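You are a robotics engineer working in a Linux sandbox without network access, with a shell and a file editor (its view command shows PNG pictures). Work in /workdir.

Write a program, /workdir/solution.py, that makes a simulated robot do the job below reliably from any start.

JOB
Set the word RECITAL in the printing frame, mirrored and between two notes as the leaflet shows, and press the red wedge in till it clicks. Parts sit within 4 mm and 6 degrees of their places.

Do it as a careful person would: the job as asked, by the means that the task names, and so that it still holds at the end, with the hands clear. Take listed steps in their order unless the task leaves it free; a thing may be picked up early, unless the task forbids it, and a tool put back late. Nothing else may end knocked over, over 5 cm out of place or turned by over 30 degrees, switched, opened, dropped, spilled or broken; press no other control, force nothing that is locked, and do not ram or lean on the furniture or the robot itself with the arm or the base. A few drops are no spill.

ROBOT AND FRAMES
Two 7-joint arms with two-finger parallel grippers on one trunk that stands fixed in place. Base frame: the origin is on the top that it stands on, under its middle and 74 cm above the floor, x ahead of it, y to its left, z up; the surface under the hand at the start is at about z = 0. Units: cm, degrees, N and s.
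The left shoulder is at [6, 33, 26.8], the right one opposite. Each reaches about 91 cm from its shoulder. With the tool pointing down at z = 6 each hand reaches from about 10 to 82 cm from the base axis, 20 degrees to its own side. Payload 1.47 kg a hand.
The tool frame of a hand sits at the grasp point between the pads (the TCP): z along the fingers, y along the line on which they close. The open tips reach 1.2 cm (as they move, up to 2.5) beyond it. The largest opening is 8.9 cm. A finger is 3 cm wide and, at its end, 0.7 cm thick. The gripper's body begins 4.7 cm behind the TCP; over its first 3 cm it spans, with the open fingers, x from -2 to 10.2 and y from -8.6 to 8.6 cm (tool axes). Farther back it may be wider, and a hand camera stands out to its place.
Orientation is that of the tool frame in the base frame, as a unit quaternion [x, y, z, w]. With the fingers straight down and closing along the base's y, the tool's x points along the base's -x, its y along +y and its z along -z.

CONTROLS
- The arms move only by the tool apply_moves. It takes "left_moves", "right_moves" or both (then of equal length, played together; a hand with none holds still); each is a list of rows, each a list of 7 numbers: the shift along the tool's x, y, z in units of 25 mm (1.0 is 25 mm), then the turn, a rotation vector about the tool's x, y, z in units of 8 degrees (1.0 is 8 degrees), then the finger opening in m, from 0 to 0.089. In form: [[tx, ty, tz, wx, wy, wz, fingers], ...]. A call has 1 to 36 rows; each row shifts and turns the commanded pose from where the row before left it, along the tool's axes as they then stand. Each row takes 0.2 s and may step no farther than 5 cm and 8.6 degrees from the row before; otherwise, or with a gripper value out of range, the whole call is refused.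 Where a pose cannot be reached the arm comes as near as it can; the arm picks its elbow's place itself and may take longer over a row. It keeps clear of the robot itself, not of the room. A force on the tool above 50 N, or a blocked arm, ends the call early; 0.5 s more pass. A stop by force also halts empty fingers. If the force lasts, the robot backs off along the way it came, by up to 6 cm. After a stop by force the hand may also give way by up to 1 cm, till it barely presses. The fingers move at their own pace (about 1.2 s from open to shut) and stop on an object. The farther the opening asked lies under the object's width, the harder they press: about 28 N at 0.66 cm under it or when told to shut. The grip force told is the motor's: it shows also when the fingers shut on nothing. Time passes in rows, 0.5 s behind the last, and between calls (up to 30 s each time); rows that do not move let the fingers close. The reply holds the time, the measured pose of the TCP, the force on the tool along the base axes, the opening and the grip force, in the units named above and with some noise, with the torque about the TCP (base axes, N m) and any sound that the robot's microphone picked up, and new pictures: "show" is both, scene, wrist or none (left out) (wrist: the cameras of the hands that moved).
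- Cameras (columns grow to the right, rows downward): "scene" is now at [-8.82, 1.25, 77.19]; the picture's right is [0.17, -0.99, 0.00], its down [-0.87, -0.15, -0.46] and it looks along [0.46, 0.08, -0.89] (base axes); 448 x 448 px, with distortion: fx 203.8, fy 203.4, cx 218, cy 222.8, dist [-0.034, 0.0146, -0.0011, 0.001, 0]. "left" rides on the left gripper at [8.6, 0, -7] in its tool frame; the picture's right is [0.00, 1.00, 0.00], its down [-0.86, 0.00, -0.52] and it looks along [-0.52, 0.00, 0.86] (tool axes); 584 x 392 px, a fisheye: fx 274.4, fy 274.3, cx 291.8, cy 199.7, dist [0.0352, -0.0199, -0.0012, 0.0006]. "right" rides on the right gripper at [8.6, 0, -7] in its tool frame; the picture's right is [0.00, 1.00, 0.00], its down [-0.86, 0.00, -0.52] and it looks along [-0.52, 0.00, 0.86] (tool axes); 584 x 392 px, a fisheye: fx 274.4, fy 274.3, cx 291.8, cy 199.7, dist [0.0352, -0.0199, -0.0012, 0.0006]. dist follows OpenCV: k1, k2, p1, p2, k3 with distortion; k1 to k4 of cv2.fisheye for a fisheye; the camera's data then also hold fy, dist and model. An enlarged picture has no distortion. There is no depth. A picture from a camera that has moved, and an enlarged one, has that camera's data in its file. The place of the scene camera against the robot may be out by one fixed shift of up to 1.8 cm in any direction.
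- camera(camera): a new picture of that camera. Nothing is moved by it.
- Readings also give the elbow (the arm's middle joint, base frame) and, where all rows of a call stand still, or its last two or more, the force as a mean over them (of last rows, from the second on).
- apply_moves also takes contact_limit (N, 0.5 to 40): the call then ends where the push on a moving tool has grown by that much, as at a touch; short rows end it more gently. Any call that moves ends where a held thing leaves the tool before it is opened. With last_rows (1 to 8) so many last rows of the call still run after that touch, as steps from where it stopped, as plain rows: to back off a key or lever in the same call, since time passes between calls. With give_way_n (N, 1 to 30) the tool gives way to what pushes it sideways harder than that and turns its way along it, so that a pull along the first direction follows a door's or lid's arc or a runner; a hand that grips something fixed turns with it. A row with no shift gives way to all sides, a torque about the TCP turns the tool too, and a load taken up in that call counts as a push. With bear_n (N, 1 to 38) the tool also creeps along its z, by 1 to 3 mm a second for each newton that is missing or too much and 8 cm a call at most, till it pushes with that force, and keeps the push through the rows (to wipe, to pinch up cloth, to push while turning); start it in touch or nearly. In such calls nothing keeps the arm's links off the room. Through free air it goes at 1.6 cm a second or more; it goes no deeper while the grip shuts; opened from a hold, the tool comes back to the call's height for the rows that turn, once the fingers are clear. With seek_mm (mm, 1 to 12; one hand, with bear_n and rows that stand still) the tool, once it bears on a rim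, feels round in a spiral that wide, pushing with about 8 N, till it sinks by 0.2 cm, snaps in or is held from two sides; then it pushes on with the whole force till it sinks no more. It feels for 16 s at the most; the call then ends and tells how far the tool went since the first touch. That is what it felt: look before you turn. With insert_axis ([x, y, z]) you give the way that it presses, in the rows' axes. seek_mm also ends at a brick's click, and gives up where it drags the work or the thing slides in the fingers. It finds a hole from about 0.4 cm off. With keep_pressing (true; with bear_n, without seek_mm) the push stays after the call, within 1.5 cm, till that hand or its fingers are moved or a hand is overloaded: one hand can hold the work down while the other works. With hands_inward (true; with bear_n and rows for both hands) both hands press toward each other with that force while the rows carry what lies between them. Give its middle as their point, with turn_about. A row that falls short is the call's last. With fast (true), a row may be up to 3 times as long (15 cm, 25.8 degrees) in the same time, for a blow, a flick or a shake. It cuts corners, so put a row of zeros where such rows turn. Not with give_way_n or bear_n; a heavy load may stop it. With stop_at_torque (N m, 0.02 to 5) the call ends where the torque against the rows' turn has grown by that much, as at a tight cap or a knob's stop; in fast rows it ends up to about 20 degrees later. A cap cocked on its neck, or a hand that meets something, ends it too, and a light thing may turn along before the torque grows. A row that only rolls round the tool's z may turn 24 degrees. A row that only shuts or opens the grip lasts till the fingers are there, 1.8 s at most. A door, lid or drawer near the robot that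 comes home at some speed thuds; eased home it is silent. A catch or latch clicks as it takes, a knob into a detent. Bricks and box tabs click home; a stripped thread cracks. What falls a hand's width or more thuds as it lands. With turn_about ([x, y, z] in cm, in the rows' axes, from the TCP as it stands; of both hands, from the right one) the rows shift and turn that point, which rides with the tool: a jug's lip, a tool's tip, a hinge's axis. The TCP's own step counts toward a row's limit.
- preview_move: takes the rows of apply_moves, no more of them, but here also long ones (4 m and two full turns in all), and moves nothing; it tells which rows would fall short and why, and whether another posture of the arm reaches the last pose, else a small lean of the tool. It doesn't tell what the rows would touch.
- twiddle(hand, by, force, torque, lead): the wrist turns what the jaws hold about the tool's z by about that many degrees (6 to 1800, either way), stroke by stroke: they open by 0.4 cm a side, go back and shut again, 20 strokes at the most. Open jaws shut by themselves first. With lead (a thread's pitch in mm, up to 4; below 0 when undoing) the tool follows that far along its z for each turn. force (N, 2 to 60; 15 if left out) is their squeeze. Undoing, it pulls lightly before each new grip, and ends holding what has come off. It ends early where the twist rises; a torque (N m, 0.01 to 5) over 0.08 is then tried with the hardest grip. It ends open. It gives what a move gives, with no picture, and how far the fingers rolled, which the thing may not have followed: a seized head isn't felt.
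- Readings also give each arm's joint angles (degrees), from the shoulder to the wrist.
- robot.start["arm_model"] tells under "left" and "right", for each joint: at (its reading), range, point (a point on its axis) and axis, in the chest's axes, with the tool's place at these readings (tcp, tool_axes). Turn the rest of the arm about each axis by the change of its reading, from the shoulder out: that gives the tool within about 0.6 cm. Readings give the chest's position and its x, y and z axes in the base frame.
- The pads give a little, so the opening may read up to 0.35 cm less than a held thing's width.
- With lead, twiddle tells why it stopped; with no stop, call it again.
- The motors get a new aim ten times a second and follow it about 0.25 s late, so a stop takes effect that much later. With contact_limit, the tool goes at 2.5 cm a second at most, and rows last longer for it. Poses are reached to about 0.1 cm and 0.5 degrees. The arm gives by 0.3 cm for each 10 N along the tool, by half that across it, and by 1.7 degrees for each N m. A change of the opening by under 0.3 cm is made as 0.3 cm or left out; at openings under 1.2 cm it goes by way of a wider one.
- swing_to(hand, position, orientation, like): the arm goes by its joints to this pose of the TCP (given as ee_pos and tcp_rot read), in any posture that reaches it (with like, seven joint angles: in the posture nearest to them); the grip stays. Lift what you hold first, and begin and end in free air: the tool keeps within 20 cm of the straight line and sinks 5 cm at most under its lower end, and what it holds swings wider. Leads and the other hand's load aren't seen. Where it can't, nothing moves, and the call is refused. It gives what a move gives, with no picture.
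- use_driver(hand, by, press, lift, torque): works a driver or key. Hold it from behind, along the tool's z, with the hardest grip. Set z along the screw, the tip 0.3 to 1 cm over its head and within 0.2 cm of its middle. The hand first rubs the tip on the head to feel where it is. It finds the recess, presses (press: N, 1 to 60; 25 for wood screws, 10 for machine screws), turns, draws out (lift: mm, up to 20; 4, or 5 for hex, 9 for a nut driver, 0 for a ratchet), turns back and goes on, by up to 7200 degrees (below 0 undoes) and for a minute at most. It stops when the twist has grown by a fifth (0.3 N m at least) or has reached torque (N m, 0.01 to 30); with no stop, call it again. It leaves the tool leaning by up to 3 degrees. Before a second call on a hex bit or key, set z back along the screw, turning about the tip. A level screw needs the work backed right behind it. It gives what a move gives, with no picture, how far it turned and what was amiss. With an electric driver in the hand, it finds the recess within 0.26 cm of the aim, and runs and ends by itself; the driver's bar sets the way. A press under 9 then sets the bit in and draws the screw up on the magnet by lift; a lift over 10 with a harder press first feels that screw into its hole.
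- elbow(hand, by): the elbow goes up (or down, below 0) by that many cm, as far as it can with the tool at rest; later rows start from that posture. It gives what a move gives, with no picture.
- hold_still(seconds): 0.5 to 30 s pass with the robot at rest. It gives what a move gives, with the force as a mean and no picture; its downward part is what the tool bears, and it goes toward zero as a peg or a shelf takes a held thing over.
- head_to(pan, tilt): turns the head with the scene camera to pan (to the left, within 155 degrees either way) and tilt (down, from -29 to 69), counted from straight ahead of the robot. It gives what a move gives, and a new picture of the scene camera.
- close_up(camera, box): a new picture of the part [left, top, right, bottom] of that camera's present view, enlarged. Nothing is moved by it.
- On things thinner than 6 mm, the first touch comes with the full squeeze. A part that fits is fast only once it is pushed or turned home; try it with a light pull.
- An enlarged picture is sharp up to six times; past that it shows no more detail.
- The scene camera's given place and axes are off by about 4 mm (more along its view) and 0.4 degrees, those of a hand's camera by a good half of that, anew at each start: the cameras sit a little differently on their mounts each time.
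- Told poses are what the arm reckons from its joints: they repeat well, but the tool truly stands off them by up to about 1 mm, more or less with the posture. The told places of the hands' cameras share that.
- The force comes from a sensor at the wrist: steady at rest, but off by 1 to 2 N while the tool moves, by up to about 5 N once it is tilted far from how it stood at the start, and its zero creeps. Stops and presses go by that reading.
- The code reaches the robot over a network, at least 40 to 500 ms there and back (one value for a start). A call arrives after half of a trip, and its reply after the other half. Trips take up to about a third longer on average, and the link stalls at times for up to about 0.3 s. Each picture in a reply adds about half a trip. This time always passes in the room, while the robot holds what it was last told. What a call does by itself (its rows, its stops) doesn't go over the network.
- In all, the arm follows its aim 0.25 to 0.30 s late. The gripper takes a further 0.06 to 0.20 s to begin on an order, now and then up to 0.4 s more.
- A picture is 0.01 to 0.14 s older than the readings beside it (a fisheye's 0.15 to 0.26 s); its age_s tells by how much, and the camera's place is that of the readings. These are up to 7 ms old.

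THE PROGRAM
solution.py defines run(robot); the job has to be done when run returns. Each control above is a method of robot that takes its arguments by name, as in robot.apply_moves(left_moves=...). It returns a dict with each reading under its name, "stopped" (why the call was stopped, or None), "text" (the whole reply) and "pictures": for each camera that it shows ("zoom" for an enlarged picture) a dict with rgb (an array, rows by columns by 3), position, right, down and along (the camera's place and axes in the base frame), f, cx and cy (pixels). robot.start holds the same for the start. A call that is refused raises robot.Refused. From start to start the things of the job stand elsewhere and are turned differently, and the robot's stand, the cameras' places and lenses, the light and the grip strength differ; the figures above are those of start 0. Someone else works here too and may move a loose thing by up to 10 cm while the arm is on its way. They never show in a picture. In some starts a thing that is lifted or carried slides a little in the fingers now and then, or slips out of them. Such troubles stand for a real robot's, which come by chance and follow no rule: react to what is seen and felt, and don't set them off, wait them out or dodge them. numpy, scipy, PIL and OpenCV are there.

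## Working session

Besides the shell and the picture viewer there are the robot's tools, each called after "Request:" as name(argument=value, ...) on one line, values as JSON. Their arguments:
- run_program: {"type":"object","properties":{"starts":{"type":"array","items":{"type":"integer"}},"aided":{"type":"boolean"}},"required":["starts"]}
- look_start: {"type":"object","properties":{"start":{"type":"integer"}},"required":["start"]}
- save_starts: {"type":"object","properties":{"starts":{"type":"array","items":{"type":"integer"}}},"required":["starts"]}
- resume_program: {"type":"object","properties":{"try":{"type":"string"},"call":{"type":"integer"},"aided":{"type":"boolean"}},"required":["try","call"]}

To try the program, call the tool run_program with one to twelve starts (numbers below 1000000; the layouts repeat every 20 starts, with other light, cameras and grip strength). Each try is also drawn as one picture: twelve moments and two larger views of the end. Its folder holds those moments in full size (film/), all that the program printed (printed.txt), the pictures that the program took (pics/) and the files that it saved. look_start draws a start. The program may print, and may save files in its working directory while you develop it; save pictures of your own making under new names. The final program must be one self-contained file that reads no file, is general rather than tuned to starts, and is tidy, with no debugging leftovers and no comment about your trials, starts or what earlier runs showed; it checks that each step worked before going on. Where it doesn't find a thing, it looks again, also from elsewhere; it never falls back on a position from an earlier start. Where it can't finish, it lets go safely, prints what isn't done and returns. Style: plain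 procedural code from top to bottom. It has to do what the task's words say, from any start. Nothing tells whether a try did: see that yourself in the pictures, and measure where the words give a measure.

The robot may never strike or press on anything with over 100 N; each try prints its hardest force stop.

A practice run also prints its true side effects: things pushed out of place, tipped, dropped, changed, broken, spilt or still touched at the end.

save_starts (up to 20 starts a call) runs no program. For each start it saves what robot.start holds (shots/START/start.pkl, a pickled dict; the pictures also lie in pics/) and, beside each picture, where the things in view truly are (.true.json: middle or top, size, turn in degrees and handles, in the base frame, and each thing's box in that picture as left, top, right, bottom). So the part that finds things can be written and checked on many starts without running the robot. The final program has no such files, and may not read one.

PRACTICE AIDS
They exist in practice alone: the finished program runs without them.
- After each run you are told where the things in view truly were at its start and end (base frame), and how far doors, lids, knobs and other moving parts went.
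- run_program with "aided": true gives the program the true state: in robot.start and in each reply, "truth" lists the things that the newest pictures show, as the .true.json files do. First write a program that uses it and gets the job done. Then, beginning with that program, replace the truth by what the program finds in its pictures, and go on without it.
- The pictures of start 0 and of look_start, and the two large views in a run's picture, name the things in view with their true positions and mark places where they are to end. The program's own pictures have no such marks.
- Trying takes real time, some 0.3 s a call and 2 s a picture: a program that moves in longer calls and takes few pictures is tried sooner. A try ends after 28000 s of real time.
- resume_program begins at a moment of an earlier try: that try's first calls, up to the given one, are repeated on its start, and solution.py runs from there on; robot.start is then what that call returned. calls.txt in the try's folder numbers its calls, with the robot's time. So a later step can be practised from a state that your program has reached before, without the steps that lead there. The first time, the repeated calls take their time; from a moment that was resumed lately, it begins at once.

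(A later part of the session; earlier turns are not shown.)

```bash
cd /workdir; cat > dev/brief.sh <<'E'
#!/bin/bash
# the lines of a run that tell of plans and troubles
for d in "$@"; do echo "== $d"; grep -E "plan |trying again|REFUSED|Not done|Done|Traceback|Error|real time|heard|lowered False|in slot None|held False|frame None" $d/printed.txt | sed -E "s/array//; s/ +/ /g" | cut -c1-150 | awk '{k=$3 $4 $5 $6; if (k!=p || $3!="plan") print; p=k}'; done
E
cat > dev/tr.sh <<'E'
#!/bin/bash
for d in "$@"; do echo "== $d $(grep -E "real time" $d/printed.txt)"; grep -E "trying again|REFUSED|Not done|Done|Traceback|Error|lowered False|held False|frame None|thud" $d/printed.txt | sed -E "s/ +/ /g" | cut -c1-150 | uniq -c; done
E
chmod +x dev/*.sh; dev/brief.sh runs/013_start1 runs/013_start2; dev/brief.sh runs/013_start3 | head -50;  dev/brief.sh runs/013_start6 | head -40
```

```text
== runs/013_start1
[56 80] plan note ('right', 'set', 'cost 12.2 tilt 0', ([ 8., -36., 5., 169., 4., 47., 120.]))
setting the note: it has slipped out; trying again
[70 96] plan note ('right', 'set', 'cost 12.2 tilt 0', ([60., 36., 12., 87., -8., 58., 90.]))
setting the note: it has shifted too far in the fingers; trying again
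[93 134] plan note ('left', 'set', 'cost 9.6 tilt 0', ([ 52., 26., 14., 103., -8., 52., 39.]))
[117 169] plan L ('left', 'set', 'cost 19.1 tilt 0', ([ 66., 51., 20., 62., -16., 69., 81.]))
[143 204] plan A ('left', 'set', 'cost 9.7 tilt 8', ([-10., -3., 25., 139., 5., 60., 126.]))
[165 234] plan T ('left', 'rest0', 'cost 13.4 tilt -35', ([122., -39., 22., 172., -7., 74., -33.]))
[188 271] plan T ('left', 'set', 'cost 8.8 tilt 0', ([ 35., -12., -10., 151., -3., 41., -63.]))
setting the T: the frame had to be measured anew; trying again
[222 318] plan I ('left', 'set', 'cost 7.4 tilt 0', ([ 44., -6., 6., 145., 1., 41., -48.]))
[243 346] plan C ('right', 'rest0', 'cost 6.7 tilt -18', ([-10., -26., -2., 162., 18., 55., 48.]))
[263 378] plan C ('left', 'set', 'cost 9.2 tilt 0', ([ 48., 25., 20., 105., -10., 52., -78.]))
[287 412] plan E ('right', 'set', 'cost 12.9 tilt 0', ([-20., -35., -7., 169., -5., 47., -30.]))
[318 452] plan R ('right', 'set', 'cost 13.7 tilt 0', ([ 63., 28., 15., 100., -9., 53., -24.]))
[351 496] plan note ('right', 'rest0', 'cost 18.1 tilt 60', ([ -71., 26., 3., 171., -107., -53., -18.]))
[373 533] plan note ('left', 'set', 'cost 8.9 tilt 0', ([ 49., 26., 19., 104., -10., 52., -48.]))
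[416 600] plan wedge ('right', 'rest0', 'cost 9.5 tilt -35', ([ 55., -35., 17., 170., -8., 75., -27.]))
[438 636] plan wedge ('left', 'set', 'cost 8.5 tilt 0', ([ 53., 24., 13., 105., -7., 51., -21.]))
[483 693] text: heard: snap
Done: the row is set and the wedge has clicked.
[508 716] real time 634
== runs/013_start2
[48 75] plan note ('right', 'set', 'cost 7.3 tilt 0', ([ 44., 23., 10., 106., -5., 51., -57.]))
[68 107] plan L ('left', 'set', 'cost 10.8 tilt 0', ([ 70., 55., 11., 54., -9., 72., -63.]))
[95 149] plan A ('left', 'set', 'cost 7.5 tilt 0', ([ 3., -12., 11., 150., 3., 41., -60.]))
[116 182] plan T ('left', 'set', 'cost 20.5 tilt 0', ([ 12., -24., 30., 158., -163., -44., -159.]))
[129 205] REFUSED swing_to it found no way there; nothing moved [ 33.22 -3.89 16.46 139.88 -55.97 14.43 -16.73]
[131 206] REFUSED swing_to it found no way there; nothing moved [ 36.54 -12.32 14.67 129.61 -43.62 2.97 -12.86]
[133 208] REFUSED swing_to it found no way there; nothing moved [ 28.85 -5.01 10.11 121.66 -42.26 14.92 13.46]
setting the T: the arm found no way; trying again
[134 208] REFUSED swing_to it found no way there; nothing moved [ 27.18 -1.47 21.59 128.46 -38.52 7.69 -1.25]
[136 211] REFUSED swing_to it found no way there; nothing moved [ 22.62 -5.12 32.12 124.96 -30.09 6.91 -5.31]
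[137 211] REFUSED swing_to it found no way there; nothing moved [ 26.01 12.32 15.66 119.73 -33.1 -9.63 -38.63]
setting the T: the arm found no way; trying again
[138 211] REFUSED swing_to it found no way there; nothing moved [ 67.47 6.34 -14.17 130.27 2.25 43.61 51. ]
[152 231] plan I ('left', 'set', 'cost 9.2 tilt 0', ([ 19., -19., 2., 157., 1., 42., 3.]))
[173 264] plan C ('right', 'set', 'cost 8.5 tilt 0', ([-13., -9., 12., 148., 3., 41., 90.]))
[197 303] plan E ('right', 'set', 'cost 10.2 tilt 0', ([ -34., -15., 25., 152., 9., 42., -129.]))
[220 341] plan R ('right', 'set', 'cost 13.5 tilt 0', ([ 67., 39., 6., 80., -4., 60., 150.]))
[246 378] plan note ('right', 'rest0', 'cost 7.5 tilt 0', ([ 21., -17., -1., 155., -1., 42., 15.]))
[263 409] plan note ('left', 'set', 'cost 8.8 tilt 0', ([ 43., 25., 16., 105., -8., 51., -27.]))
[292 454] plan wedge ('left', 'rest0', 'cost 9.0 tilt -25', ([ 71., 49., 4., 66., -24., 82., -48.]))
[316 497] plan wedge ('left', 'set', 'cost 9.2 tilt 0', ([ 9., -16., 5., 155., 2., 42., -108.]))
[351 540] text: heard: snap
Done: the row is set and the wedge has clicked.
[374 561] real time 495
== runs/013_start3
[48 69] plan note ('right', 'set', 'cost 9.9 tilt 0', ([ -5., -17., -2., 156., -1., 42., 9.]))
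[70 104] plan L ('right', 'set', 'cost 8.8 tilt -12', ([ 26., -17., 9., 155., -14., 49., -87.]))
[91 133] plan A ('right', 'set', 'cost 10.6 tilt 0', ([ 53., 20., 16., 112., -7., 49., 9.]))
[119 170] plan T ('right', 'set', 'cost 15.6 tilt 0', ([ 62., 21., 19., 111., -9., 49., -99.]))
setting the T: the arm was stopped on its way: stopped (right hand): the held thing left the tool; the commanded pose is now the measured one; trying 
[134 193] plan T ('right', 'set', 'cost 13.2 tilt 0', ([ 76., 14., 5., 119., -2., 46., 162.]))
[157 234] plan I ('left', 'set', 'cost 11.2 tilt 8', ([ 10., -16., -18., 154., 11., 46., -63.]))
[183 274] plan C ('left', 'set', 'cost 14.0 tilt 0', ([70., 36., 6., 87., -4., 58., -3.]))
[223 334] plan E ('right', 'rest0', 'cost 23.4 tilt 55', ([-110., 19., -21., 173., -133., -52., -15.]))
[228 341] REFUSED swing_to it found no way there; nothing moved [-110.39 18.97 -21.24 172.68 -132.95 -51.92 -15. ]
[231 344] REFUSED swing_to it found no way there; nothing moved [-110.39 18.97 -21.24 172.68 -132.95 -51.92 -15. ]
[234 347] REFUSED swing_to it found no way there; nothing moved [-110.39 18.97 -21.24 172.68 -132.95 -51.92 -15. ]
setting the E: the arm found no way; trying again
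[258 384] plan E ('right', 'rest0', 'cost 23.7 tilt 65', ([-108., 37., -25., 168., -128., -60., -30.]))
[263 393] REFUSED swing_to it found no way there; nothing moved [-107.92 37. -25.47 168.49 -128.35 -59.87 -30. ]
[265 394] REFUSED swing_to it found no way there; nothing moved [-121.31 35.08 -12.9 171.49 -128.74 -70.7 0.58]
[268 397] REFUSED swing_to it found no way there; nothing moved [-107.92 37. -25.47 168.49 -128.35 -59.87 -30. ]
setting the E: the arm found no way; trying again
[289 429] plan E ('right', 'rest0', 'cost 24.0 tilt 55', ([ -93., 22., -38., 174., -129., -56., -21.]))
[293 435] REFUSED swing_to it found no way there; nothing moved [ -92.87 21.77 -37.69 173.98 -128.66 -56.46 -21. ]
[296 438] REFUSED swing_to it found no way there; nothing moved [ -92.87 21.77 -37.69 173.98 -128.66 -56.46 -21. ]
[299 441] REFUSED swing_to it found no way there; nothing moved [ -92.87 21.77 -37.69 173.98 -128.66 -56.46 -21. ]
setting the E: the arm found no way; trying again
[319 468] plan E ('right', 'rest0', 'cost 24.0 tilt 65', ([-125., 34., -11., 167., -135., -53., -21.]))
[323 475] REFUSED swing_to it found no way there; nothing moved [-125.19 34.42 -10.59 166.9 -134.71 -52.77 -21. ]
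[325 476] REFUSED swing_to it found no way there; nothing moved [ -99.13 17.82 -0.76 173. -115.6 -69.87 -47.81]
[328 480] REFUSED swing_to it found no way there; nothing moved [-125.19 34.42 -10.59 166.9 -134.71 -52.77 -21. ]
setting the E: the arm found no way; trying again
[349 510] plan E ('right', 'rest0', 'cost 24.1 tilt 55', ([-130., 18., -2., 172., -137., -48., -9.]))
[354 518] REFUSED swing_to it found no way there; nothing moved [-129.51 18.14 -2.36 171.88 -136.84 -47.84 -9. ]
[357 521] REFUSED swing_to it found no way there; nothing moved [-129.51 18.14 -2.36 171.88 -136.84 -47.84 -9. ]
[358 521] REFUSED swing_to it found no way there; nothing moved [-121.38 32.35 -3.48 173. -128.43 -55.57 -11.38]
setting the E: the arm found no way; trying again
[379 551] plan E ('right', 'rest0', 'cost 23.8 tilt 65', ([ -96., 41., -35., 170., -124., -66., -36.]))
[384 560] REFUSED swing_to it found no way there; nothing moved [ -95.9 40.76 -34.9 169.62 -124.19 -66.13 -36. ]
[387 562] REFUSED swing_to it found no way there; nothing moved [ -95.9 40.76 -34.9 169.62 -124.19 -66.13 -36. ]
[389 564] REFUSED swing_to it found no way there; nothing moved [-90.68 37.12 -11.2 173. -84.99 -77.91 -24.56]
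setting the E: the arm found no way; trying again
[409 594] plan E ('right', 'rest0', 'cost 24.6 tilt 60', ([ -81., 38., -47., 173., -122., -69., -36.]))
[413 600] REFUSED swing_to it found no way there; nothing moved [ -81.45 37.71 -47.03 173.35 -121.57 -68.78 -36. ]
[416 603] REFUSED swing_to it found no way there; nothing moved [ -81.45 37.71 -47.03 173.35 -121.57 -68.78 -36. ]
[419 605] REFUSED swing_to it found no way there; nothing moved [ -81.45 37.71 -47.03 173.35 -121.57 -68.78 -36. ]
setting the E: the arm found no way; trying again
[440 634] plan E ('right', 'rest0', 'cost 24.9 tilt 65', ([ -79., 50., -46., 172., -118., -78., -45.]))
[444 641] REFUSED swing_to it found no way there; nothing moved [ -79.47 49.97 -45.99 171.53 -118.26 -78.05 -45. ]
[447 645] REFUSED swing_to it found no way there; nothing moved [ -79.47 49.97 -45.99 171.53 -118.26 -78.05 -45. ]
[450 648] REFUSED swing_to it found no way there; nothing moved [ -79.47 49.97 -45.99 171.53 -118.26 -78.05 -45. ]
setting the E: the arm found no way; trying again
[471 677] plan E ('right', 'rest0', 'cost 26.1 tilt 60', ([ -65., 50., -56., 175., -116., -83., -45.]))
== runs/013_start6
[49 82] plan note ('left', 'set', 'cost 10.2 tilt 0', ([ 7., -40., 1., 171., 1., 49., -0.]))
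[73 124] plan L ('left', 'set', 'cost 12.8 tilt 0', ([58., 55., 4., 53., -4., 72., 3.]))
[98 165] plan A ('left', 'set', 'cost 9.2 tilt 0', ([ 16., -9., 12., 148., 3., 41., 138.]))
[121 203] plan T ('left', 'set', 'cost 20.6 tilt 0', ([ 73., -34., -28., 165., 159., -47., -90.]))
setting the T: the arm does not get there from this posture; trying again
[135 223] plan T ('left', 'set', 'cost 22.9 tilt 0', ([ 62., -31., -20., 165., 166., -46., -99.]))
[138 229] REFUSED swing_to it found no way there; nothing moved [ 61.71 -31.06 -20.23 164.67 165.57 -45.72 -99. ]
[141 232] REFUSED swing_to it found no way there; nothing moved [ 61.71 -31.06 -20.23 164.67 165.57 -45.72 -99. ]
[144 236] REFUSED swing_to it found no way there; nothing moved [ 61.71 -31.06 -20.23 164.67 165.57 -45.72 -99. ]
setting the T: the arm found no way; trying again
[150 243] plan T ('left', 'set', 'cost 23.4 tilt 0', ([ 88., -40., -36., 167., 151., -51., -75.]))
[153 250] REFUSED swing_to it found no way there; nothing moved [ 88.12 -40.19 -35.56 166.77 151.32 -51.43 -75. ]
[156 253] REFUSED swing_to it found no way there; nothing moved [ 88.12 -40.19 -35.56 166.77 151.32 -51.43 -75. ]
[159 257] REFUSED swing_to it found no way there; nothing moved [ 88.12 -40.19 -35.56 166.77 151.32 -51.43 -75. ]
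setting the T: the arm found no way; trying again
[165 264] plan T ('left', 'set', 'cost 23.7 tilt 0', ([ 2., -30., 18., 164., -167., -45., -144.]))
[168 271] REFUSED swing_to it found no way there; nothing moved [ 2.47 -30.35 18.39 164.46 -167.05 -45.34 -144. ]
[171 274] REFUSED swing_to it found no way there; nothing moved [ 2.47 -30.35 18.39 164.46 -167.05 -45.34 -144. ]
[174 278] REFUSED swing_to it found no way there; nothing moved [ 2.47 -30.35 18.39 164.46 -167.05 -45.34 -144. ]
setting the T: the arm found no way; trying again
[180 286] plan T ('left', 'set', 'cost 25.0 tilt 0', ([102., -49., -43., 169., 143., -58., -60.]))
[183 292] REFUSED swing_to it found no way there; nothing moved [102.28 -49.38 -42.59 168.76 142.73 -58.02 -60. ]
[186 296] REFUSED swing_to it found no way there; nothing moved [102.28 -49.38 -42.59 168.76 142.73 -58.02 -60. ]
[189 299] REFUSED swing_to it found no way there; nothing moved [102.28 -49.38 -42.59 168.76 142.73 -58.02 -60. ]
setting the T: the arm found no way; trying again
[195 307] plan T ('left', 'set', 'cost 26.7 tilt 0', ([ 69., -33., -24., 165., 162., -47., 87.]))
[198 314] REFUSED swing_to it found no way there; nothing moved [ 68.76 -32.77 -24.48 165.09 162.05 -46.7 87. ]
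[201 318] REFUSED swing_to it found no way there; nothing moved [ 68.76 -32.77 -24.48 165.09 162.05 -46.7 87. ]
[204 322] REFUSED swing_to it found no way there; nothing moved [ 68.76 -32.77 -24.48 165.09 162.05 -46.7 87. ]
setting the T: the arm found no way; trying again
[210 332] plan T ('left', 'set', 'cost 27.0 tilt 0', ([ 3., -30., 18., 165., -167., -45., 36.]))
[213 338] REFUSED swing_to it found no way there; nothing moved [ 2.73 -30.46 18.13 164.56 -167.19 -45.37 36. ]
[216 342] REFUSED swing_to it found no way there; nothing moved [ 2.73 -30.46 18.13 164.56 -167.19 -45.37 36. ]
[219 345] REFUSED swing_to it found no way there; nothing moved [ 2.73 -30.46 18.13 164.56 -167.19 -45.37 36. ]
setting the T: the arm found no way; trying again
[225 354] plan T ('left', 'set', 'cost 27.2 tilt 0', ([115., -62., -48., 171., 135., -68., -45.]))
[228 360] REFUSED swing_to it found no way there; nothing moved [115.42 -61.77 -48.18 171.14 134.85 -67.87 -45. ]
[231 364] REFUSED swing_to it found no way there; nothing moved [115.42 -61.77 -48.18 171.14 134.85 -67.87 -45. ]
[234 367] REFUSED swing_to it found no way there; nothing moved [115.42 -61.77 -48.18 171.14 134.85 -67.87 -45. ]
```

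```bash
cd /workdir; awk '/^\[(5[0-9]|[6-9][0-9]|10[0-9]|11[0-6]) /||/^setting the note/' runs/013_start1/printed.txt | cut -c1-220 | head -40; echo; awk '/^\[(19[0-9]|20[0-9]|21[0-9]|22[0-2]) /||/^setting the T/' runs/013_start1/printed.txt | cut -c1-220; echo;  awk '/^\[(11[6-9]|1[2-4][0-9]|15[0-2]) /||/^setting the T/' runs/013_start2/printed.txt | cut -c1-200; echo;  awk '/^\[(119|1[2-4][0-9]|15[0-6]) /||/^setting the T/' runs/013_start3/printed.txt | cut -c1-200
```

```text
[50 70] frame (array([16.52, -8.53]), '-82.37') [ 0.03 -0.03 -0.36 -0.01 -0.16 -0.  ] TRUE [16.5, -8.5, 0.8] yaw -82.0 tilt 0
[56 80] examine r [ 47.4 -60.8   1.8] d12 -> None
[56 80] plan note ('right', 'set', 'cost 12.2 tilt 0', array([  8., -36.,   5., 169.,   4.,  47., 120.]))
[59 83] examine r [ 30.82 -26.77   1.6 ] d10 -> note [ 30.73 -26.84   1.75] yaw -109.1 rest 0 lean 0.0 misfit 0.001 lead 0.77 TRUE [30.7, -26.9, 1.8] yaw -109.0 tilt 0
[59 83] plan note ('right', 'set', 'cost 11.2 tilt 0', array([ 10., -36.,   2., 169.,   2.,  47., 120.]))
[64 90]   stopped apply_moves in row 8 (right hand): the held thing left the tool; the commanded pose is now the [30.4, -27.66, 11.26] [-0.2, 0.0, -0.2]
setting the note: it has slipped out; trying again
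[69 96] examine r [ 31.4 -28.6   1.8] d26 -> note [ 31.53 -28.44   1.45] yaw -132.0 rest 1 lean 0.0 misfit 0.006 lead 0.15 TRUE [31.5, -28.6, 1.5] yaw -97.0 tilt 90
[70 96] examine r [ 44.6 -60.2   1.8] d43 -> None
[70 96] plan note ('right', 'set', 'cost 12.2 tilt 0', array([60., 36., 12., 87., -8., 58., 90.]))
[75 105] examine r [26.81 25.12  1.  ] d10 -> note [26.09 25.1   1.15] yaw -15.2 rest 0 lean 0.0 misfit 0.023 lead 0.55 TRUE [26.5, 25.0, 1.8] yaw -15.0 tilt 0
[75 105] plan note ('right', 'set', 'cost 10.4 tilt 0', array([61., 35., 11., 88., -8., 58., 90.]))
[84 120] frame (array([16.57, -8.51]), '-82.36')  TRUE [16.5, -8.5, 0.8] yaw -82.0 tilt 0
[85 120] held True [-0.54 -0.03  1.93] [ 0.   -1.39  0.  ] planned [-0.85 -0.    2.46] width 3.40 note [15.79  0.67  9.37] yaw -82.3 rest 0 lean 1.6 misfit -1.000 lead 0.00 TRUE [15.8, 0.5, 9.5] yaw -82.0 tilt 0
setting the note: it has shifted too far in the fingers; trying again
[93 134] plan note ('left', 'set', 'cost 9.6 tilt 0', array([ 52.,  26.,  14., 103.,  -8.,  52.,  39.]))
[100 144] examine l [ 30.  -17.2   1. ] d10 -> note [ 29.99 -17.27   1.15] yaw -30.6 rest 0 lean 0.0 misfit 0.002 lead 0.91 TRUE [30.1, -17.2, 1.2] yaw -30.0 tilt 0
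[100 144] plan note ('left', 'set', 'cost 8.4 tilt 0', array([ 50.,  26.,  15., 103.,  -8.,  52.,  39.]))
[108 157] frame (array([16.49, -8.58]), '-82.51')  TRUE [16.5, -8.5, 0.8] yaw -82.0 tilt 0
[109 157] held True [-0.7   0.    2.22] [ 0.   -1.41  0.  ] planned [-0.85 -0.    2.46] width 3.40 note [15.77  0.82  9.09] yaw -82.1 rest 0 lean 1.4 misfit -1.000 lead 0.00 TRUE [15.8, 0.9, 9.0] yaw -82.0 tilt 0
[113 161]   stopped apply_moves in row 9 (left hand):  was asked; the c [15.94, -0.23, 4.13] [0.3, 0.7, 1.0]
[113 164] lowered True [0.44 0.04 0.2 ] z 4.13 [0.3, 0.7, 1.0]

[192 275] examine l [38.  18.8  1. ] d10 -> T [38.03 18.84  1.15] yaw -89.9 rest 0 lean 0.0 misfit 0.001 lead 1.41 TRUE [38.0, 18.8, 1.2] yaw -90.0 tilt 0
[192 275] plan T ('left', 'set', 'cost 8.3 tilt 0', array([ 34., -12., -10., 150.,  -3.,  41., -63.]))
[200 288] frame (array([16.36, -7.76]), '-82.59')  TRUE [16.5, -8.5, 0.8] yaw -82.0 tilt 0
[209 301] frame (array([16.44, -8.63]), '-82.84') [ 0.09  0.02 -0.02 -0.01  0.06  0.05] TRUE [16.5, -8.5, 0.8] yaw -82.0 tilt 0
setting the T: the frame had to be measured anew; trying again
[213 307] frame (array([16.36, -8.16]), '-82.54')  TRUE [16.5, -8.5, 0.8] yaw -82.0 tilt 0
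[214 307] held True [-0.35  0.08  2.37] [ 0.   -1.14 -0.  ] planned [-0.4  -0.    2.46] width 3.40 T [16.55 -6.1   8.96] yaw -82.7 rest 0 lean 1.1 misfit -1.000 lead 0.00 TRUE [16.7, -6.1, 8.9] yaw -83.0 tilt 0
[218 311]   stopped apply_moves in row 9 (left hand):  was asked; the c [16.75, -6.8, 4.13] [0.3, 0.3, 0.5]
[218 313] lowered True [ 0.38 -0.02  0.04] z 4.13 [0.3, 0.3, 0.5]
[222 318] in slot (array([-0.13, -0.03, -0.01]), array([ 0.45,  0.24, -0.05])) T [16.54 -5.92  1.87] yaw -82.6 rest 0 lean 0.5 misfit 0.001 lead 0.00 TRUE [16.6, -5.9, 1.9] yaw -82.0 tilt 0
[222 318] plan I ('left', 'set', 'cost 7.4 tilt 0', array([ 44.,  -6.,   6., 145.,   1.,  41., -48.]))

[116 182] in slot (array([0.07, 0.04, 0.13]), array([ 0.26,  0.58, -0.3 ])) A [35.95 -3.37  2.01] yaw 178.9 rest 0 lean 0.6 misfit 0.010 lead 0.00 TRUE [36.0, -3.3, 1.9] yaw 179.0 tilt 0
[116 182] plan T ('left', 'set', 'cost 20.5 tilt 0', array([  12.,  -24.,   30.,  158., -163.,  -44., -159.]))
[122 191] examine l [16.37 20.12  1.  ] d10 -> T [16.14 20.48  1.15] yaw 173.4 rest 0 lean 0.0 misfit 0.001 lead 1.43 TRUE [16.2, 20.5, 1.2] yaw 173.0 tilt 0
[122 191] plan T ('left', 'set', 'cost 20.4 tilt 0', array([  14.,  -25.,   28.,  159., -164.,  -44., -159.]))
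[129 205] REFUSED swing_to it found no way there; nothing moved [ 33.22  -3.89  16.46 139.88 -55.97  14.43 -16.73]
[131 206] REFUSED swing_to it found no way there; nothing moved [ 36.54 -12.32  14.67 129.61 -43.62   2.97 -12.86]
[133 208] REFUSED swing_to it found no way there; nothing moved [ 28.85  -5.01  10.11 121.66 -42.26  14.92  13.46]
setting the T: the arm found no way; trying again
[134 208] REFUSED swing_to it found no way there; nothing moved [ 27.18  -1.47  21.59 128.46 -38.52   7.69  -1.25]
[136 211] REFUSED swing_to it found no way there; nothing moved [ 22.62  -5.12  32.12 124.96 -30.09   6.91  -5.31]
[137 211] REFUSED swing_to it found no way there; nothing moved [ 26.01  12.32  15.66 119.73 -33.1   -9.63 -38.63]
setting the T: the arm found no way; trying again
[138 211] REFUSED swing_to it found no way there; nothing moved [ 67.47   6.34 -14.17 130.27   2.25  43.61  51.  ]
[143 218] frame (array([30.73, -2.77]), '179.24')  TRUE [30.8, -2.7, 0.8] yaw 179.0 tilt 0
[144 218] held True [0.42 0.   2.43] [0.   3.56 0.  ] planned [ 0.4  -0.    2.46] width 3.39 T [33.31 -3.31  8.97] yaw 179.2 rest 0 lean 3.8 misfit -1.000 lead 0.00 TRUE [33.5, -3.3, 9.0] yaw 180.0 ti
[148 225] lowered True [ 0.29 -0.    0.02] z 4.20 [0.0, -0.1, 0.7]
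[152 231] in slot (array([0.13, 0.04, 0.07]), array([ 0.05,  0.94, -0.46])) T [33.19 -3.34  1.95] yaw 178.8 rest 0 lean 0.9 misfit 0.001 lead 0.00 TRUE [33.2, -3.3, 1.9] yaw 179.0 tilt 0
[152 231] plan I ('left', 'set', 'cost 9.2 tilt 0', array([ 19., -19.,   2., 157.,   1.,  42.,   3.]))

[119 170] in slot (array([ 0.06, -0.02,  0.1 ]), array([ 0.94,  0.15, -0.02])) A [20.19 -5.94  1.98] yaw 24.5 rest 0 lean 0.9 misfit 0.001 lead 0.00 TRUE [20.2, -5.9, 1.9] yaw 25.0 tilt 0
[119 170] plan T ('right', 'set', 'cost 15.6 tilt 0', array([ 62.,  21.,  19., 111.,  -9.,  49., -99.]))
[123 176] examine r [15.89 19.59  1.  ] d10 -> T [16.33 19.67  1.15] yaw -174.8 rest 0 lean 0.0 misfit 0.003 lead 1.36 TRUE [16.3, 19.6, 1.2] yaw -175.0 tilt 0
[123 176] plan T ('right', 'set', 'cost 10.8 tilt 0', array([ 60.,  21.,  21., 111., -10.,  50., -99.]))
[129 187]   stopped swing_to (right hand): the held thing left the tool; the commanded pose is now the measured [19.78, 11.38, 12.38] [0.9, 0.6, 0.6]
setting the T: the arm was stopped on its way: stopped (right hand): the held thing left the tool; the commanded pose is now the measured one; trying again
[134 193] examine r [13.8  15.74  1.8 ] d25 -> T [14.27 16.07  1.15] yaw 99.8 rest 0 lean 0.0 misfit 0.005 lead 1.15 TRUE [14.3, 16.0, 1.2] yaw 99.0 tilt 0
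[134 193] plan T ('right', 'set', 'cost 13.2 tilt 0', array([ 76.,  14.,   5., 119.,  -2.,  46., 162.]))
[138 202] examine r [14.27 16.07  1.  ] d10 -> T [14.18 16.02  1.15] yaw 99.6 rest 0 lean 0.0 misfit 0.002 lead 1.49 TRUE [14.3, 16.0, 1.2] yaw 99.0 tilt 0
[138 202] plan T ('right', 'set', 'cost 13.1 tilt 0', array([ 77.,  14.,   4., 119.,  -1.,  46., 162.]))
[148 222] frame (array([25.03, -4.17]), '24.57')  TRUE [25.1, -4.1, 0.8] yaw 25.0 tilt 0
[149 222] held True [0.34 0.1  2.57] [ 0.   -0.21 -0.  ] planned [ 0.4  -0.    2.46] width 3.40 T [22.58 -4.69  8.81] yaw 24.5 rest 0 lean 0.1 misfit -1.000 lead 0.00 TRUE [22.6, -4.8, 8.8] yaw 24.0 t
[153 229] lowered True [ 0.31  0.04 -0.02] z 4.28 [-0.8, 3.0, 1.6]
```

```bash
cd /workdir && cat dev/build.sh && cat dev/p1_base.py dev/p2_arm.py
```

```text
#!/bin/bash
# build.sh | build.sh dev | build.sh dev RUN N
cd /workdir
cat dev/p[0-9]_*.py > solution.py
if [ "$1" = dev ]; then
cat dev/hook.py >> solution.py
if [ -n "$2" ]; then
python3 - $2 $3 >> solution.py <<'P'
import sys,glob,pickle,base64
d=glob.glob('/workdir/runs/%03d_*'%int(sys.argv[1]))[0]
e=[e for e in pickle.load(open(d+'/log.pkl','rb')) if e['n']==int(sys.argv[2])][0]
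print('import base64 as _b64')
print('def get_ready():')
print('    vars(W).update(_pickle.loads(_b64.b64decode(%r)))'%base64.b64encode(e['state']).decode())
print('    _N[0] = %d'%(e['n']-1))
print('    return True')
P
fi
fi
python3 -c "import ast;ast.parse(open('solution.py').read())" && wc -l solution.py
"""Sets RECITAL in the printing frame, mirrored and between two notes, and presses the wedge home.

Lengths are in cm, angles in degrees. A pose is a pair (place, rotation matrix) in the base frame.
"""
import itertools
import re
from types import SimpleNamespace

import cv2
import numpy as np
from scipy.linalg import block_diag
from scipy.optimize import least_squares
from scipy.spatial.distance import cdist
from scipy.spatial.transform import Rotation

# ---------------------------------------------------------------- the parts

# The leaflet's steps. They fill the slot from left to right, with the frame's label in front.
STEPS = ['note', 'L', 'A', 'T', 'I', 'C', 'E', 'R', 'note', 'wedge']

# A part's axes are those of the frame when it is set: x to the right, y to the back, z up.
WIDTH = {'note': 1.7, 'L': 2.0, 'A': 2.8, 'T': 2.6, 'I': 1.2, 'C': 2.3, 'E': 2.2, 'R': 2.4, 'F': 1.8}
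SIZE = {kind: np.array([width, 3.4, 2.0]) for kind, width in WIDTH.items()}
SIZE['wedge'] = np.array([1.6, 3.2, 3.4])
RELIEF = 0.3

# Outlines of the raised faces as x, y pairs in tenths of a millimetre; a second outline is a hole.
GLYPHS = {
    'note': [[-19, 145, -19, 132, -63, 56, -65, -7, -51, -7, -44, 42, -19, 72, -17, -100, -8, -122, 4, -135,
              22, -145, 46, -142, 59, -129, 65, -112, 63, -92, 56, -74, 42, -57, 24, -47, 1, -46, 1, 145]],
    'L': [[81, 145, 42, 145, 42, -99, -81, -99, -81, -145, 81, -145]],
    'A': [[-33, 145, -118, -145, -61, -145, -44, -87, 44, -87, 61, -145, 118, -145, 33, 145],
          [0, 64, 32, -43, -32, -43]],
    'T': [[-110, 145, -110, 98, -28, 98, -28, -145, 28, -145, 28, 98, 110, 98, 110, 145]],
    'I': [[-25, 145, -25, -145, 25, -145, 25, 145]],
    'C': [[-35, 145, -71, 127, -94, 99, -60, 71, -42, 90, -14, 100, 11, 91, 33, 60, 46, 0, 33, -60, 11, -91,
           -14, -100, -42, -90, -60, -71, -94, -99, -71, -127, -35, -145, 8, -145, 43, -125, 74, -84, 88, -45,
           94, 0, 88, 45, 74, 84, 43, 125, 8, 145]],
    'E': [[-88, 145, -88, 100, 44, 100, 44, 27, -56, 27, -56, -19, 44, -19, 44, -100, -88, -100, -88, -145,
           88, -145, 88, 145]],
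    'R': [[-43, 137, -75, 113, -94, 76, -97, 48, -88, 19, -75, -1, -44, -26, -102, -145, -46, -145, 12, -33,
           50, -33, 50, -145, 101, -145, 101, 145, -8, 145],
          [-38, 82, -12, 98, 49, 99, 49, 15, -1, 14, -28, 22, -43, 38, -47, 60]],
    'F': [[-72, 145, -72, 100, 36, 100, 36, 27, -46, 27, -46, -19, 36, -19, 36, -145, 72, -145, 72, 145]],
    'wedge': [],
}

FRAME_HALF = np.array([11.55, 3.43])
FRAME_TOP = 1.6
SLOT_HALF = np.array([10.35, 1.73])
SLOT_Y = 0.5
SLOT_FLOOR = 0.73
LABEL_Y = -2.4
LABEL_HALF = np.array([3.05, 0.7])
BOARD_HALF = np.array([11.0, 9.5])
BOARD_TOP = 0.6
LEAFLET_HALF_WIDTH = 21.0
LEAFLET_HALF_DEPTH = 9.65
LEAFLET_HEIGHT = 26.5

UP = np.array([0.0, 0.0, 1.0])
SIDE = {'left': 1, 'right': -1}

W = SimpleNamespace()  # what is known about the robot and the table


class Trouble(Exception):
    """A step did not work and has to be tried anew."""


class Failure(Exception):
    """The job cannot be finished."""


# ---------------------------------------------------------------- geometry

def turn(axis, degrees):
    """Rotation matrices about a coordinate axis."""
    angle = np.radians(np.asarray(degrees, float))
    i, j = (axis + 1) % 3, (axis + 2) % 3
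    R = np.zeros(angle.shape + (3, 3))
    R[..., axis, axis] = 1
    R[..., i, i] = R[..., j, j] = np.cos(angle)
    R[..., j, i] = np.sin(angle)
    R[..., i, j] = -np.sin(angle)
    return R


def spin(vector):
    """The rotation matrix of a rotation vector in radians."""
    return cv2.Rodrigues(np.asarray(vector, float))[0]


def turn_between(R0, R1):
    """The rotation vector in degrees that leads from R0 to R1, in the axes of R0."""
    return np.degrees(Rotation.from_matrix(R0.T @ R1).as_rotvec())


def norm(vectors):
    return np.linalg.norm(vectors, axis=-1)


def unit(vector):
    return vector / norm(vector)


def wrap(degrees):
    return (degrees + 180) % 360 - 180


def heading_of(vector):
    return np.degrees(np.arctan2(vector[1], vector[0]))


def lattice(*axes):
    """All combinations of the given coordinates, one to a row."""
    return np.stack(np.meshgrid(*axes, indexing='ij'), -1).reshape(-1, len(axes)).astype(float)


def corners(half):
    return lattice(*[(-1, 1)] * len(half)) * half


def down(heading, tilt=0.0):
    """The tool pointing down with its camera toward heading; tilt raises the camera's side."""
    return turn(2, heading) @ turn(0, 180) @ turn(1, tilt)


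def body_points(kind):
    """The corners of a part's body. The wedge gets thinner toward its foot."""
    x, y, z = SIZE[kind] / 2
    rings = [(x, z), (x, 0.6 - z), (x - 0.3, -z)] if kind == 'wedge' else [(x, z), (x, -z)]
    return np.vstack([lattice((-half, half), (-y, y), [height]) for half, height in rings])


BODY = {kind: body_points(kind) for kind in SIZE}
ROUNDED = {kind: np.vstack([points - 0.025 * np.sign(points) * (1 - keep) for keep in np.eye(3)])
           for kind, points in BODY.items()}
FACE = {kind: [np.column_stack([np.reshape(line, (-1, 2)) / 100, np.full(len(line) // 2, SIZE[kind][2] / 2 + RELIEF)])
               for line in lines] for kind, lines in GLYPHS.items()}
OUTLINE = {kind: np.vstack([BODY[kind]] + FACE[kind]) for kind in SIZE}

# The six ways in which a part can rest, and how many quarter turns each is from upright.
RESTS = [np.eye(3), turn(1, 90), turn(1, -90), turn(0, 90), turn(0, -90), turn(1, 180)]
TURNS_NEEDED = [0, 1, 1, 1, 1, 2]


def make_part(kind, place, R):
    return SimpleNamespace(kind=kind, place=np.array(place, float), R=R, sure=False, lead=0.0, in_row=False)


def forget(part):
    W.loose = [other for other in W.loose if other is not part]


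def lowest(kind, R):
    """How far the part reaches below its middle."""
    return -(OUTLINE[kind] @ R[2]).min()


def rest_of(R):
    """Which of RESTS is nearest to the orientation R."""
    return int(np.argmax([R[2] @ rest[2] for rest in RESTS]))


def lean_of(R):
    return np.degrees(np.arccos(min(1.0, R[2] @ RESTS[rest_of(R)][2])))


def levelled(R):
    """R with its lean taken out."""
    rest = RESTS[rest_of(R)]
    flat = R @ rest.T
    return turn(2, np.degrees(np.arctan2(flat[1, 0] - flat[0, 1], flat[0, 0] + flat[1, 1]))) @ rest


def to_world(thing, points):
    return thing.place + np.asarray(points, float) @ thing.R.T


def to_local(thing, points):
    return (points - thing.place) @ thing.R


def flat_thing(x, y, heading):
    return SimpleNamespace(place=np.array([x, y, 0.0]), R=turn(2, heading))


def outside_by(thing, half, points):
    """How far points lie outside a rectangle on the table; below 0 inside."""
    return (abs(to_local(thing, points)[..., :2]) - half).max(-1)


# ---------------------------------------------------------------- the arms and the room around them

JOINT_LOW = np.array([-175, -116, -175, -3, -175, -95, -175])
JOINT_HIGH = np.array([175, 118, 175, 181, 175, 178, 175])
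UPPER_ARM = np.array([5.25, 0, 29.3])
FOREARM = np.array([-7.75, 0, 34.25])
WRIST_TO_TCP = np.array([-7.6, 0, 24.7])
SHOULDER = {hand: np.array([6, 33 * side, 26.8]) for hand, side in SIDE.items()}
JOINT_SIGNS = {hand: np.array([-side, 1, -side, 1, -side, 1, -side]) for hand, side in SIDE.items()}
PARKED = np.array([0, -35, 0, 110, 0, 100, 0.0])
PAD_HALF_WIDTH = 1.5
CRUISE = 4.6  # the hand and what it holds stay above this height on their way

# Balls (x, y, z, radius) that fill the hand, in its own axes, and the robot's post and arm columns.
HAND_BALLS = np.array([[0, 0, 3, 3], [0, 2.8, -1, 2], [0, -2.8, -1, 2], [0, 5.2, -5, 2.3], [0, -5.2, -5, 2.3],
                       [0, 2, -7.5, 3.3], [0, -2, -7.5, 3.3], [-4, 0, -10, 2.3], [9.2, 0, -8.5, 2.8],
                       [5.5, 0, -11, 2.3], [0, 0, -13.5, 5], [0, 0, -19, 5], [0, 0, -25, 5.5]])
TRUNK_BALLS = np.array([[0, 0, 3, 5], [0, 0, 8, 5], [1.5, 0, 13, 5.5]]
                       + [[-2 - 0.11 * rise, 0, 12 + rise, 4] for rise in range(6, 66, 6)]
                       + [[6, y, z, 5.6] for y in (33, -33) for z in (1, 5, 9, 13, 17, 21)])


def forward(hand, joints):
    """The tool's pose for joint angles (or rows of them), and the centres of the balls that fill the arm."""
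    q = np.moveaxis(joints * JOINT_SIGNS[hand], -1, 0)
    upper = turn(2, q[0]) @ turn(1, q[1]) @ turn(2, q[2])
    fore = upper @ turn(1, q[3])
    last = fore @ turn(2, q[4]) @ turn(1, q[5])
    elbow = SHOULDER[hand] + upper @ UPPER_ARM
    wrist = elbow + fore @ FOREARM
    place, R = wrist + last @ WRIST_TO_TCP, last @ turn(2, q[6] + 180)
    balls = ([SHOULDER[hand] + turn(2, q[0]) @ [0, -4 * SIDE[hand], 0]]
             + [SHOULDER[hand] + share * (elbow - SHOULDER[hand]) for share in (0, 0.33, 0.67, 1)]
             + [elbow + share * (wrist - elbow) for share in (0.25, 0.5, 0.75, 1)]
             + [place + R @ ball[:3] for ball in HAND_BALLS])
    return place, R, np.stack(balls, -2)


RADII = np.concatenate([[6, 6, 6, 6, 7, 5.5, 5.5, 5, 5.5], HAND_BALLS[:, 3]])
FIRST_HAND_BALL = 9


def inverse(hand, place, R):
    """Joint angles that give a pose of the tool, for all angles of the last joint."""
    q7 = np.arange(-168, 169, 3.0)
    last = R @ turn(2, 180 - q7)
    reach = place - last @ WRIST_TO_TCP - SHOULDER[hand]
    upper, fore = norm(UPPER_ARM), norm(FOREARM)
    in_last = np.einsum('nij,ni->nj', last, reach)
    with np.errstate(invalid='ignore'):
        q4 = np.degrees(np.arccos((norm(reach) ** 2 - upper ** 2 - fore ** 2) / (2 * upper * fore))
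                        + np.arctan2(UPPER_ARM[0], UPPER_ARM[2]) - np.arctan2(FOREARM[0], FOREARM[2]))
        in_fore = turn(1, -q4) @ UPPER_ARM + FOREARM
        swing = np.arccos(in_fore[:, 2] / np.hypot(in_last[:, 0], in_last[:, 2]))
    found = []
    for sign in (1, -1):
        q6 = np.degrees(sign * swing - np.arctan2(in_last[:, 0], in_last[:, 2]))
        between = np.einsum('nij,nj->ni', turn(1, q6), in_last)
        q5 = np.degrees(np.arctan2(0, in_fore[:, 0]) - np.arctan2(between[:, 1], between[:, 0]))
        M = last @ turn(1, -q6) @ turn(2, -q5) @ turn(1, -q4)
        for s in (1, -1):
            first = np.degrees([np.arctan2(s * M[:, 1, 2], s * M[:, 0, 2]), s * np.arccos(np.clip(M[:, 2, 2], -1, 1)),
                                np.arctan2(s * M[:, 2, 1], -s * M[:, 2, 0])])
            found.append(np.column_stack([*first, q4, wrap(q5), wrap(q6), q7]))
    joints = np.vstack(found) * JOINT_SIGNS[hand]
    return joints[((joints > JOINT_LOW + 5) & (joints < JOINT_HIGH - 5)).all(1) & (abs(joints[:, 0]) < 135)]


def leaflet_gap(points):
    """How far points are from the leaflet, which stands like a tent."""
    u, v, z = np.moveaxis(to_local(W.leaflet, points), -1, 0)
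    slope = np.arctan2(LEAFLET_HALF_DEPTH, LEAFLET_HEIGHT)
    from_face = (abs(v) - LEAFLET_HALF_DEPTH) * np.cos(slope) + z * np.sin(slope)
    return np.maximum.reduce([abs(u) - LEAFLET_HALF_WIDTH, from_face, z - LEAFLET_HEIGHT])


def clearance(hand, joints, floor):
    """For rows of joint angles: the least gap to the robot, the furniture and a level. The other arm is parked."""
    balls = forward(hand, joints)[2]
    other = 'left' if hand == 'right' else 'right'
    fixed = np.vstack([TRUNK_BALLS, np.column_stack([forward(other, PARKED)[2], RADII + 2])])
    gaps = (cdist(balls[:, 4:].reshape(-1, 3), fixed[:, :3]) - fixed[:, 3]).min(1).reshape(len(balls), -1) - RADII[4:]
    own = norm(balls[:, FIRST_HAND_BALL:, None] - balls[:, None, :5]) - RADII[FIRST_HAND_BALL:, None] - RADII[:5]
    x, y, z = np.moveaxis(balls, -1, 0)
    room = np.minimum(x + 28, 68 - abs(y - W.middle))
    room[:, 4:] = np.minimum(room[:, 4:], z[:, 4:] - floor)
    if W.leaflet:
        behind = np.maximum(W.leaflet.place[0] - x, z - 19)
        room = np.minimum.reduce([room, leaflet_gap(balls) - 0.3, behind])
    return np.minimum.reduce([gaps.min(1), own.min((1, 2)), (room - RADII).min(1)])


def strain(joints):
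    """How awkward postures are."""
    off_easy = (joints - [0, 0, 0, 125, 0, 70, 0]) / [90, 80, 50, 90, 100, 90, 250]
    near_limit = np.maximum(0, 1 - np.minimum(joints - JOINT_LOW, JOINT_HIGH - joints) / 20)
    return (off_easy ** 2).sum(-1) + 2 * (near_limit ** 2).sum(-1)


def postures(hand, place, R, floor):
    """The usable joint angles for a pose, and what each costs."""
    joints = inverse(hand, place, R)
    for refused_hand, refused in W.refused:
        joints = joints[(abs(joints - refused).max(1) > 12) | (refused_hand != hand)]
    if not len(joints):
        return joints, np.zeros(0)
    gaps = clearance(hand, joints, floor)
    return joints[gaps > 0], (strain(joints) + np.maximum(0, 2 - gaps))[gaps > 0]


def find_route(hand, start, goal, floor, roundabout):
    """Postures through which the arm gets from start to goal in straight joint moves, or None."""
    leeway = min(0, clearance(hand, np.array([start, goal]), floor).min()) - 0.1

    def is_clear(route):
        return all(clearance(hand, np.linspace(a, b, int(abs(b - a).max() / 3) + 2), floor).min() > leeway
                   for a, b in zip([start] + route, route))

    def length(route):
        return norm(np.diff([start] + route, axis=0) * [1, 1, 1, 1, 0.5, 0.5, 0.2]).sum()

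    lift = np.array([0, -1.0, 0, -0.5, 0, 0.5, 0])
    routes = [[goal]] + [[(start + goal) / 2 + by * lift, goal] for by in (5, 12, 24)]
    routes += [[start + by * lift, goal + by * lift, goal] for by in (5, 12, 24)] + [[PARKED, goal]]
    chance = np.random.default_rng(len(W.refused))
    for spread in (0, 10, 20, 35, 50, 60)[2 * roundabout:]:
        if spread:
            routes = []
        for _ in range(12 * spread):
            vias = start + (goal - start) * chance.uniform([[0], [0.6]], [[0.4], [1]]) + chance.normal(0, spread, (2, 7))
            routes.append([*vias, goal])
        routes = [[np.clip(via, JOINT_LOW + 8, JOINT_HIGH - 8) for via in route[:-1]] + [goal] for route in routes]
        for route in sorted(routes, key=length):
            if clearance(hand, np.array(route), floor).min() > leeway and is_clear(route):
                return route
    return None


def fingertip(opening):
    """How far the fingertips reach beyond the TCP."""
    return np.sqrt(5.5 ** 2 - (opening / 2 - 0.9) ** 2) - 2.98


def hand_points(opening):
    """Points on the parts of the hand that come near the table, in the tool's axes."""
    across = np.linspace(-PAD_HALF_WIDTH, PAD_HALF_WIDTH, 9)
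    finger = np.vstack([lattice(across, opening / 2 + np.array(ys), fingertip(opening) - np.array(zs))
                        for ys, zs in (([0, 0.35, 0.7], [0, 0.4, 0.8]), ([0, 0.65, 1.3], [1.2, 2, 3]), ([1.8], [4, 5]))])
    half = np.vstack([finger, lattice([-1.5, 0, 1.5], [5.5, 6.4, 7.3], [-4.5, -6]),
                      lattice([-2.2, 2.2], range(6), [-4.5]), lattice([-3, 3], range(6), [-7, -9, -11]),
                      lattice([-4.5, 4.5], range(6), [-13, -15, -17]), lattice([-5.7], range(3), [-8, -9.3, -10.6, -11.8]),
                      lattice([7, 8.5, 10], [0, 1.2, 2.4], [-6.4]), lattice([11.2], [0, 1.2, 2.4], [-7.5, -8.5, -10])])
    return np.vstack([half, half * [1, -1, 1]])


def box_gap(thing, middle, half, points):
    """How far points are from a box that is given in a thing's axes."""
    beyond = abs(to_local(thing, points) - middle) - half
    return norm(np.maximum(beyond, 0)) + np.minimum(beyond.max(-1), 0)


def table_gap(points, apart_from=None):
    """How far points are from the table and all that lies on it."""
    gaps = [points[:, 2], leaflet_gap(points) - 0.7]
    gaps += [box_gap(board, 0, [*BOARD_HALF, BOARD_TOP], points) for board in W.boards]
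    in_slot = box_gap(W.frame, [0, SLOT_Y, SLOT_FLOOR + 5], [*SLOT_HALF, 5], points)
    gaps.append(np.maximum(box_gap(W.frame, 0, [*FRAME_HALF, FRAME_TOP], points), -in_slot))
    for part in known_parts():
        if part is not apart_from:
            doubt = 0 if part.in_row else 0.25
            gaps.append(box_gap(part, RELIEF / 2 * UP, (SIZE[part.kind] + RELIEF * UP) / 2, points) - doubt)
    return np.min(gaps, axis=0)


def known_parts():
    return W.loose + W.row
```

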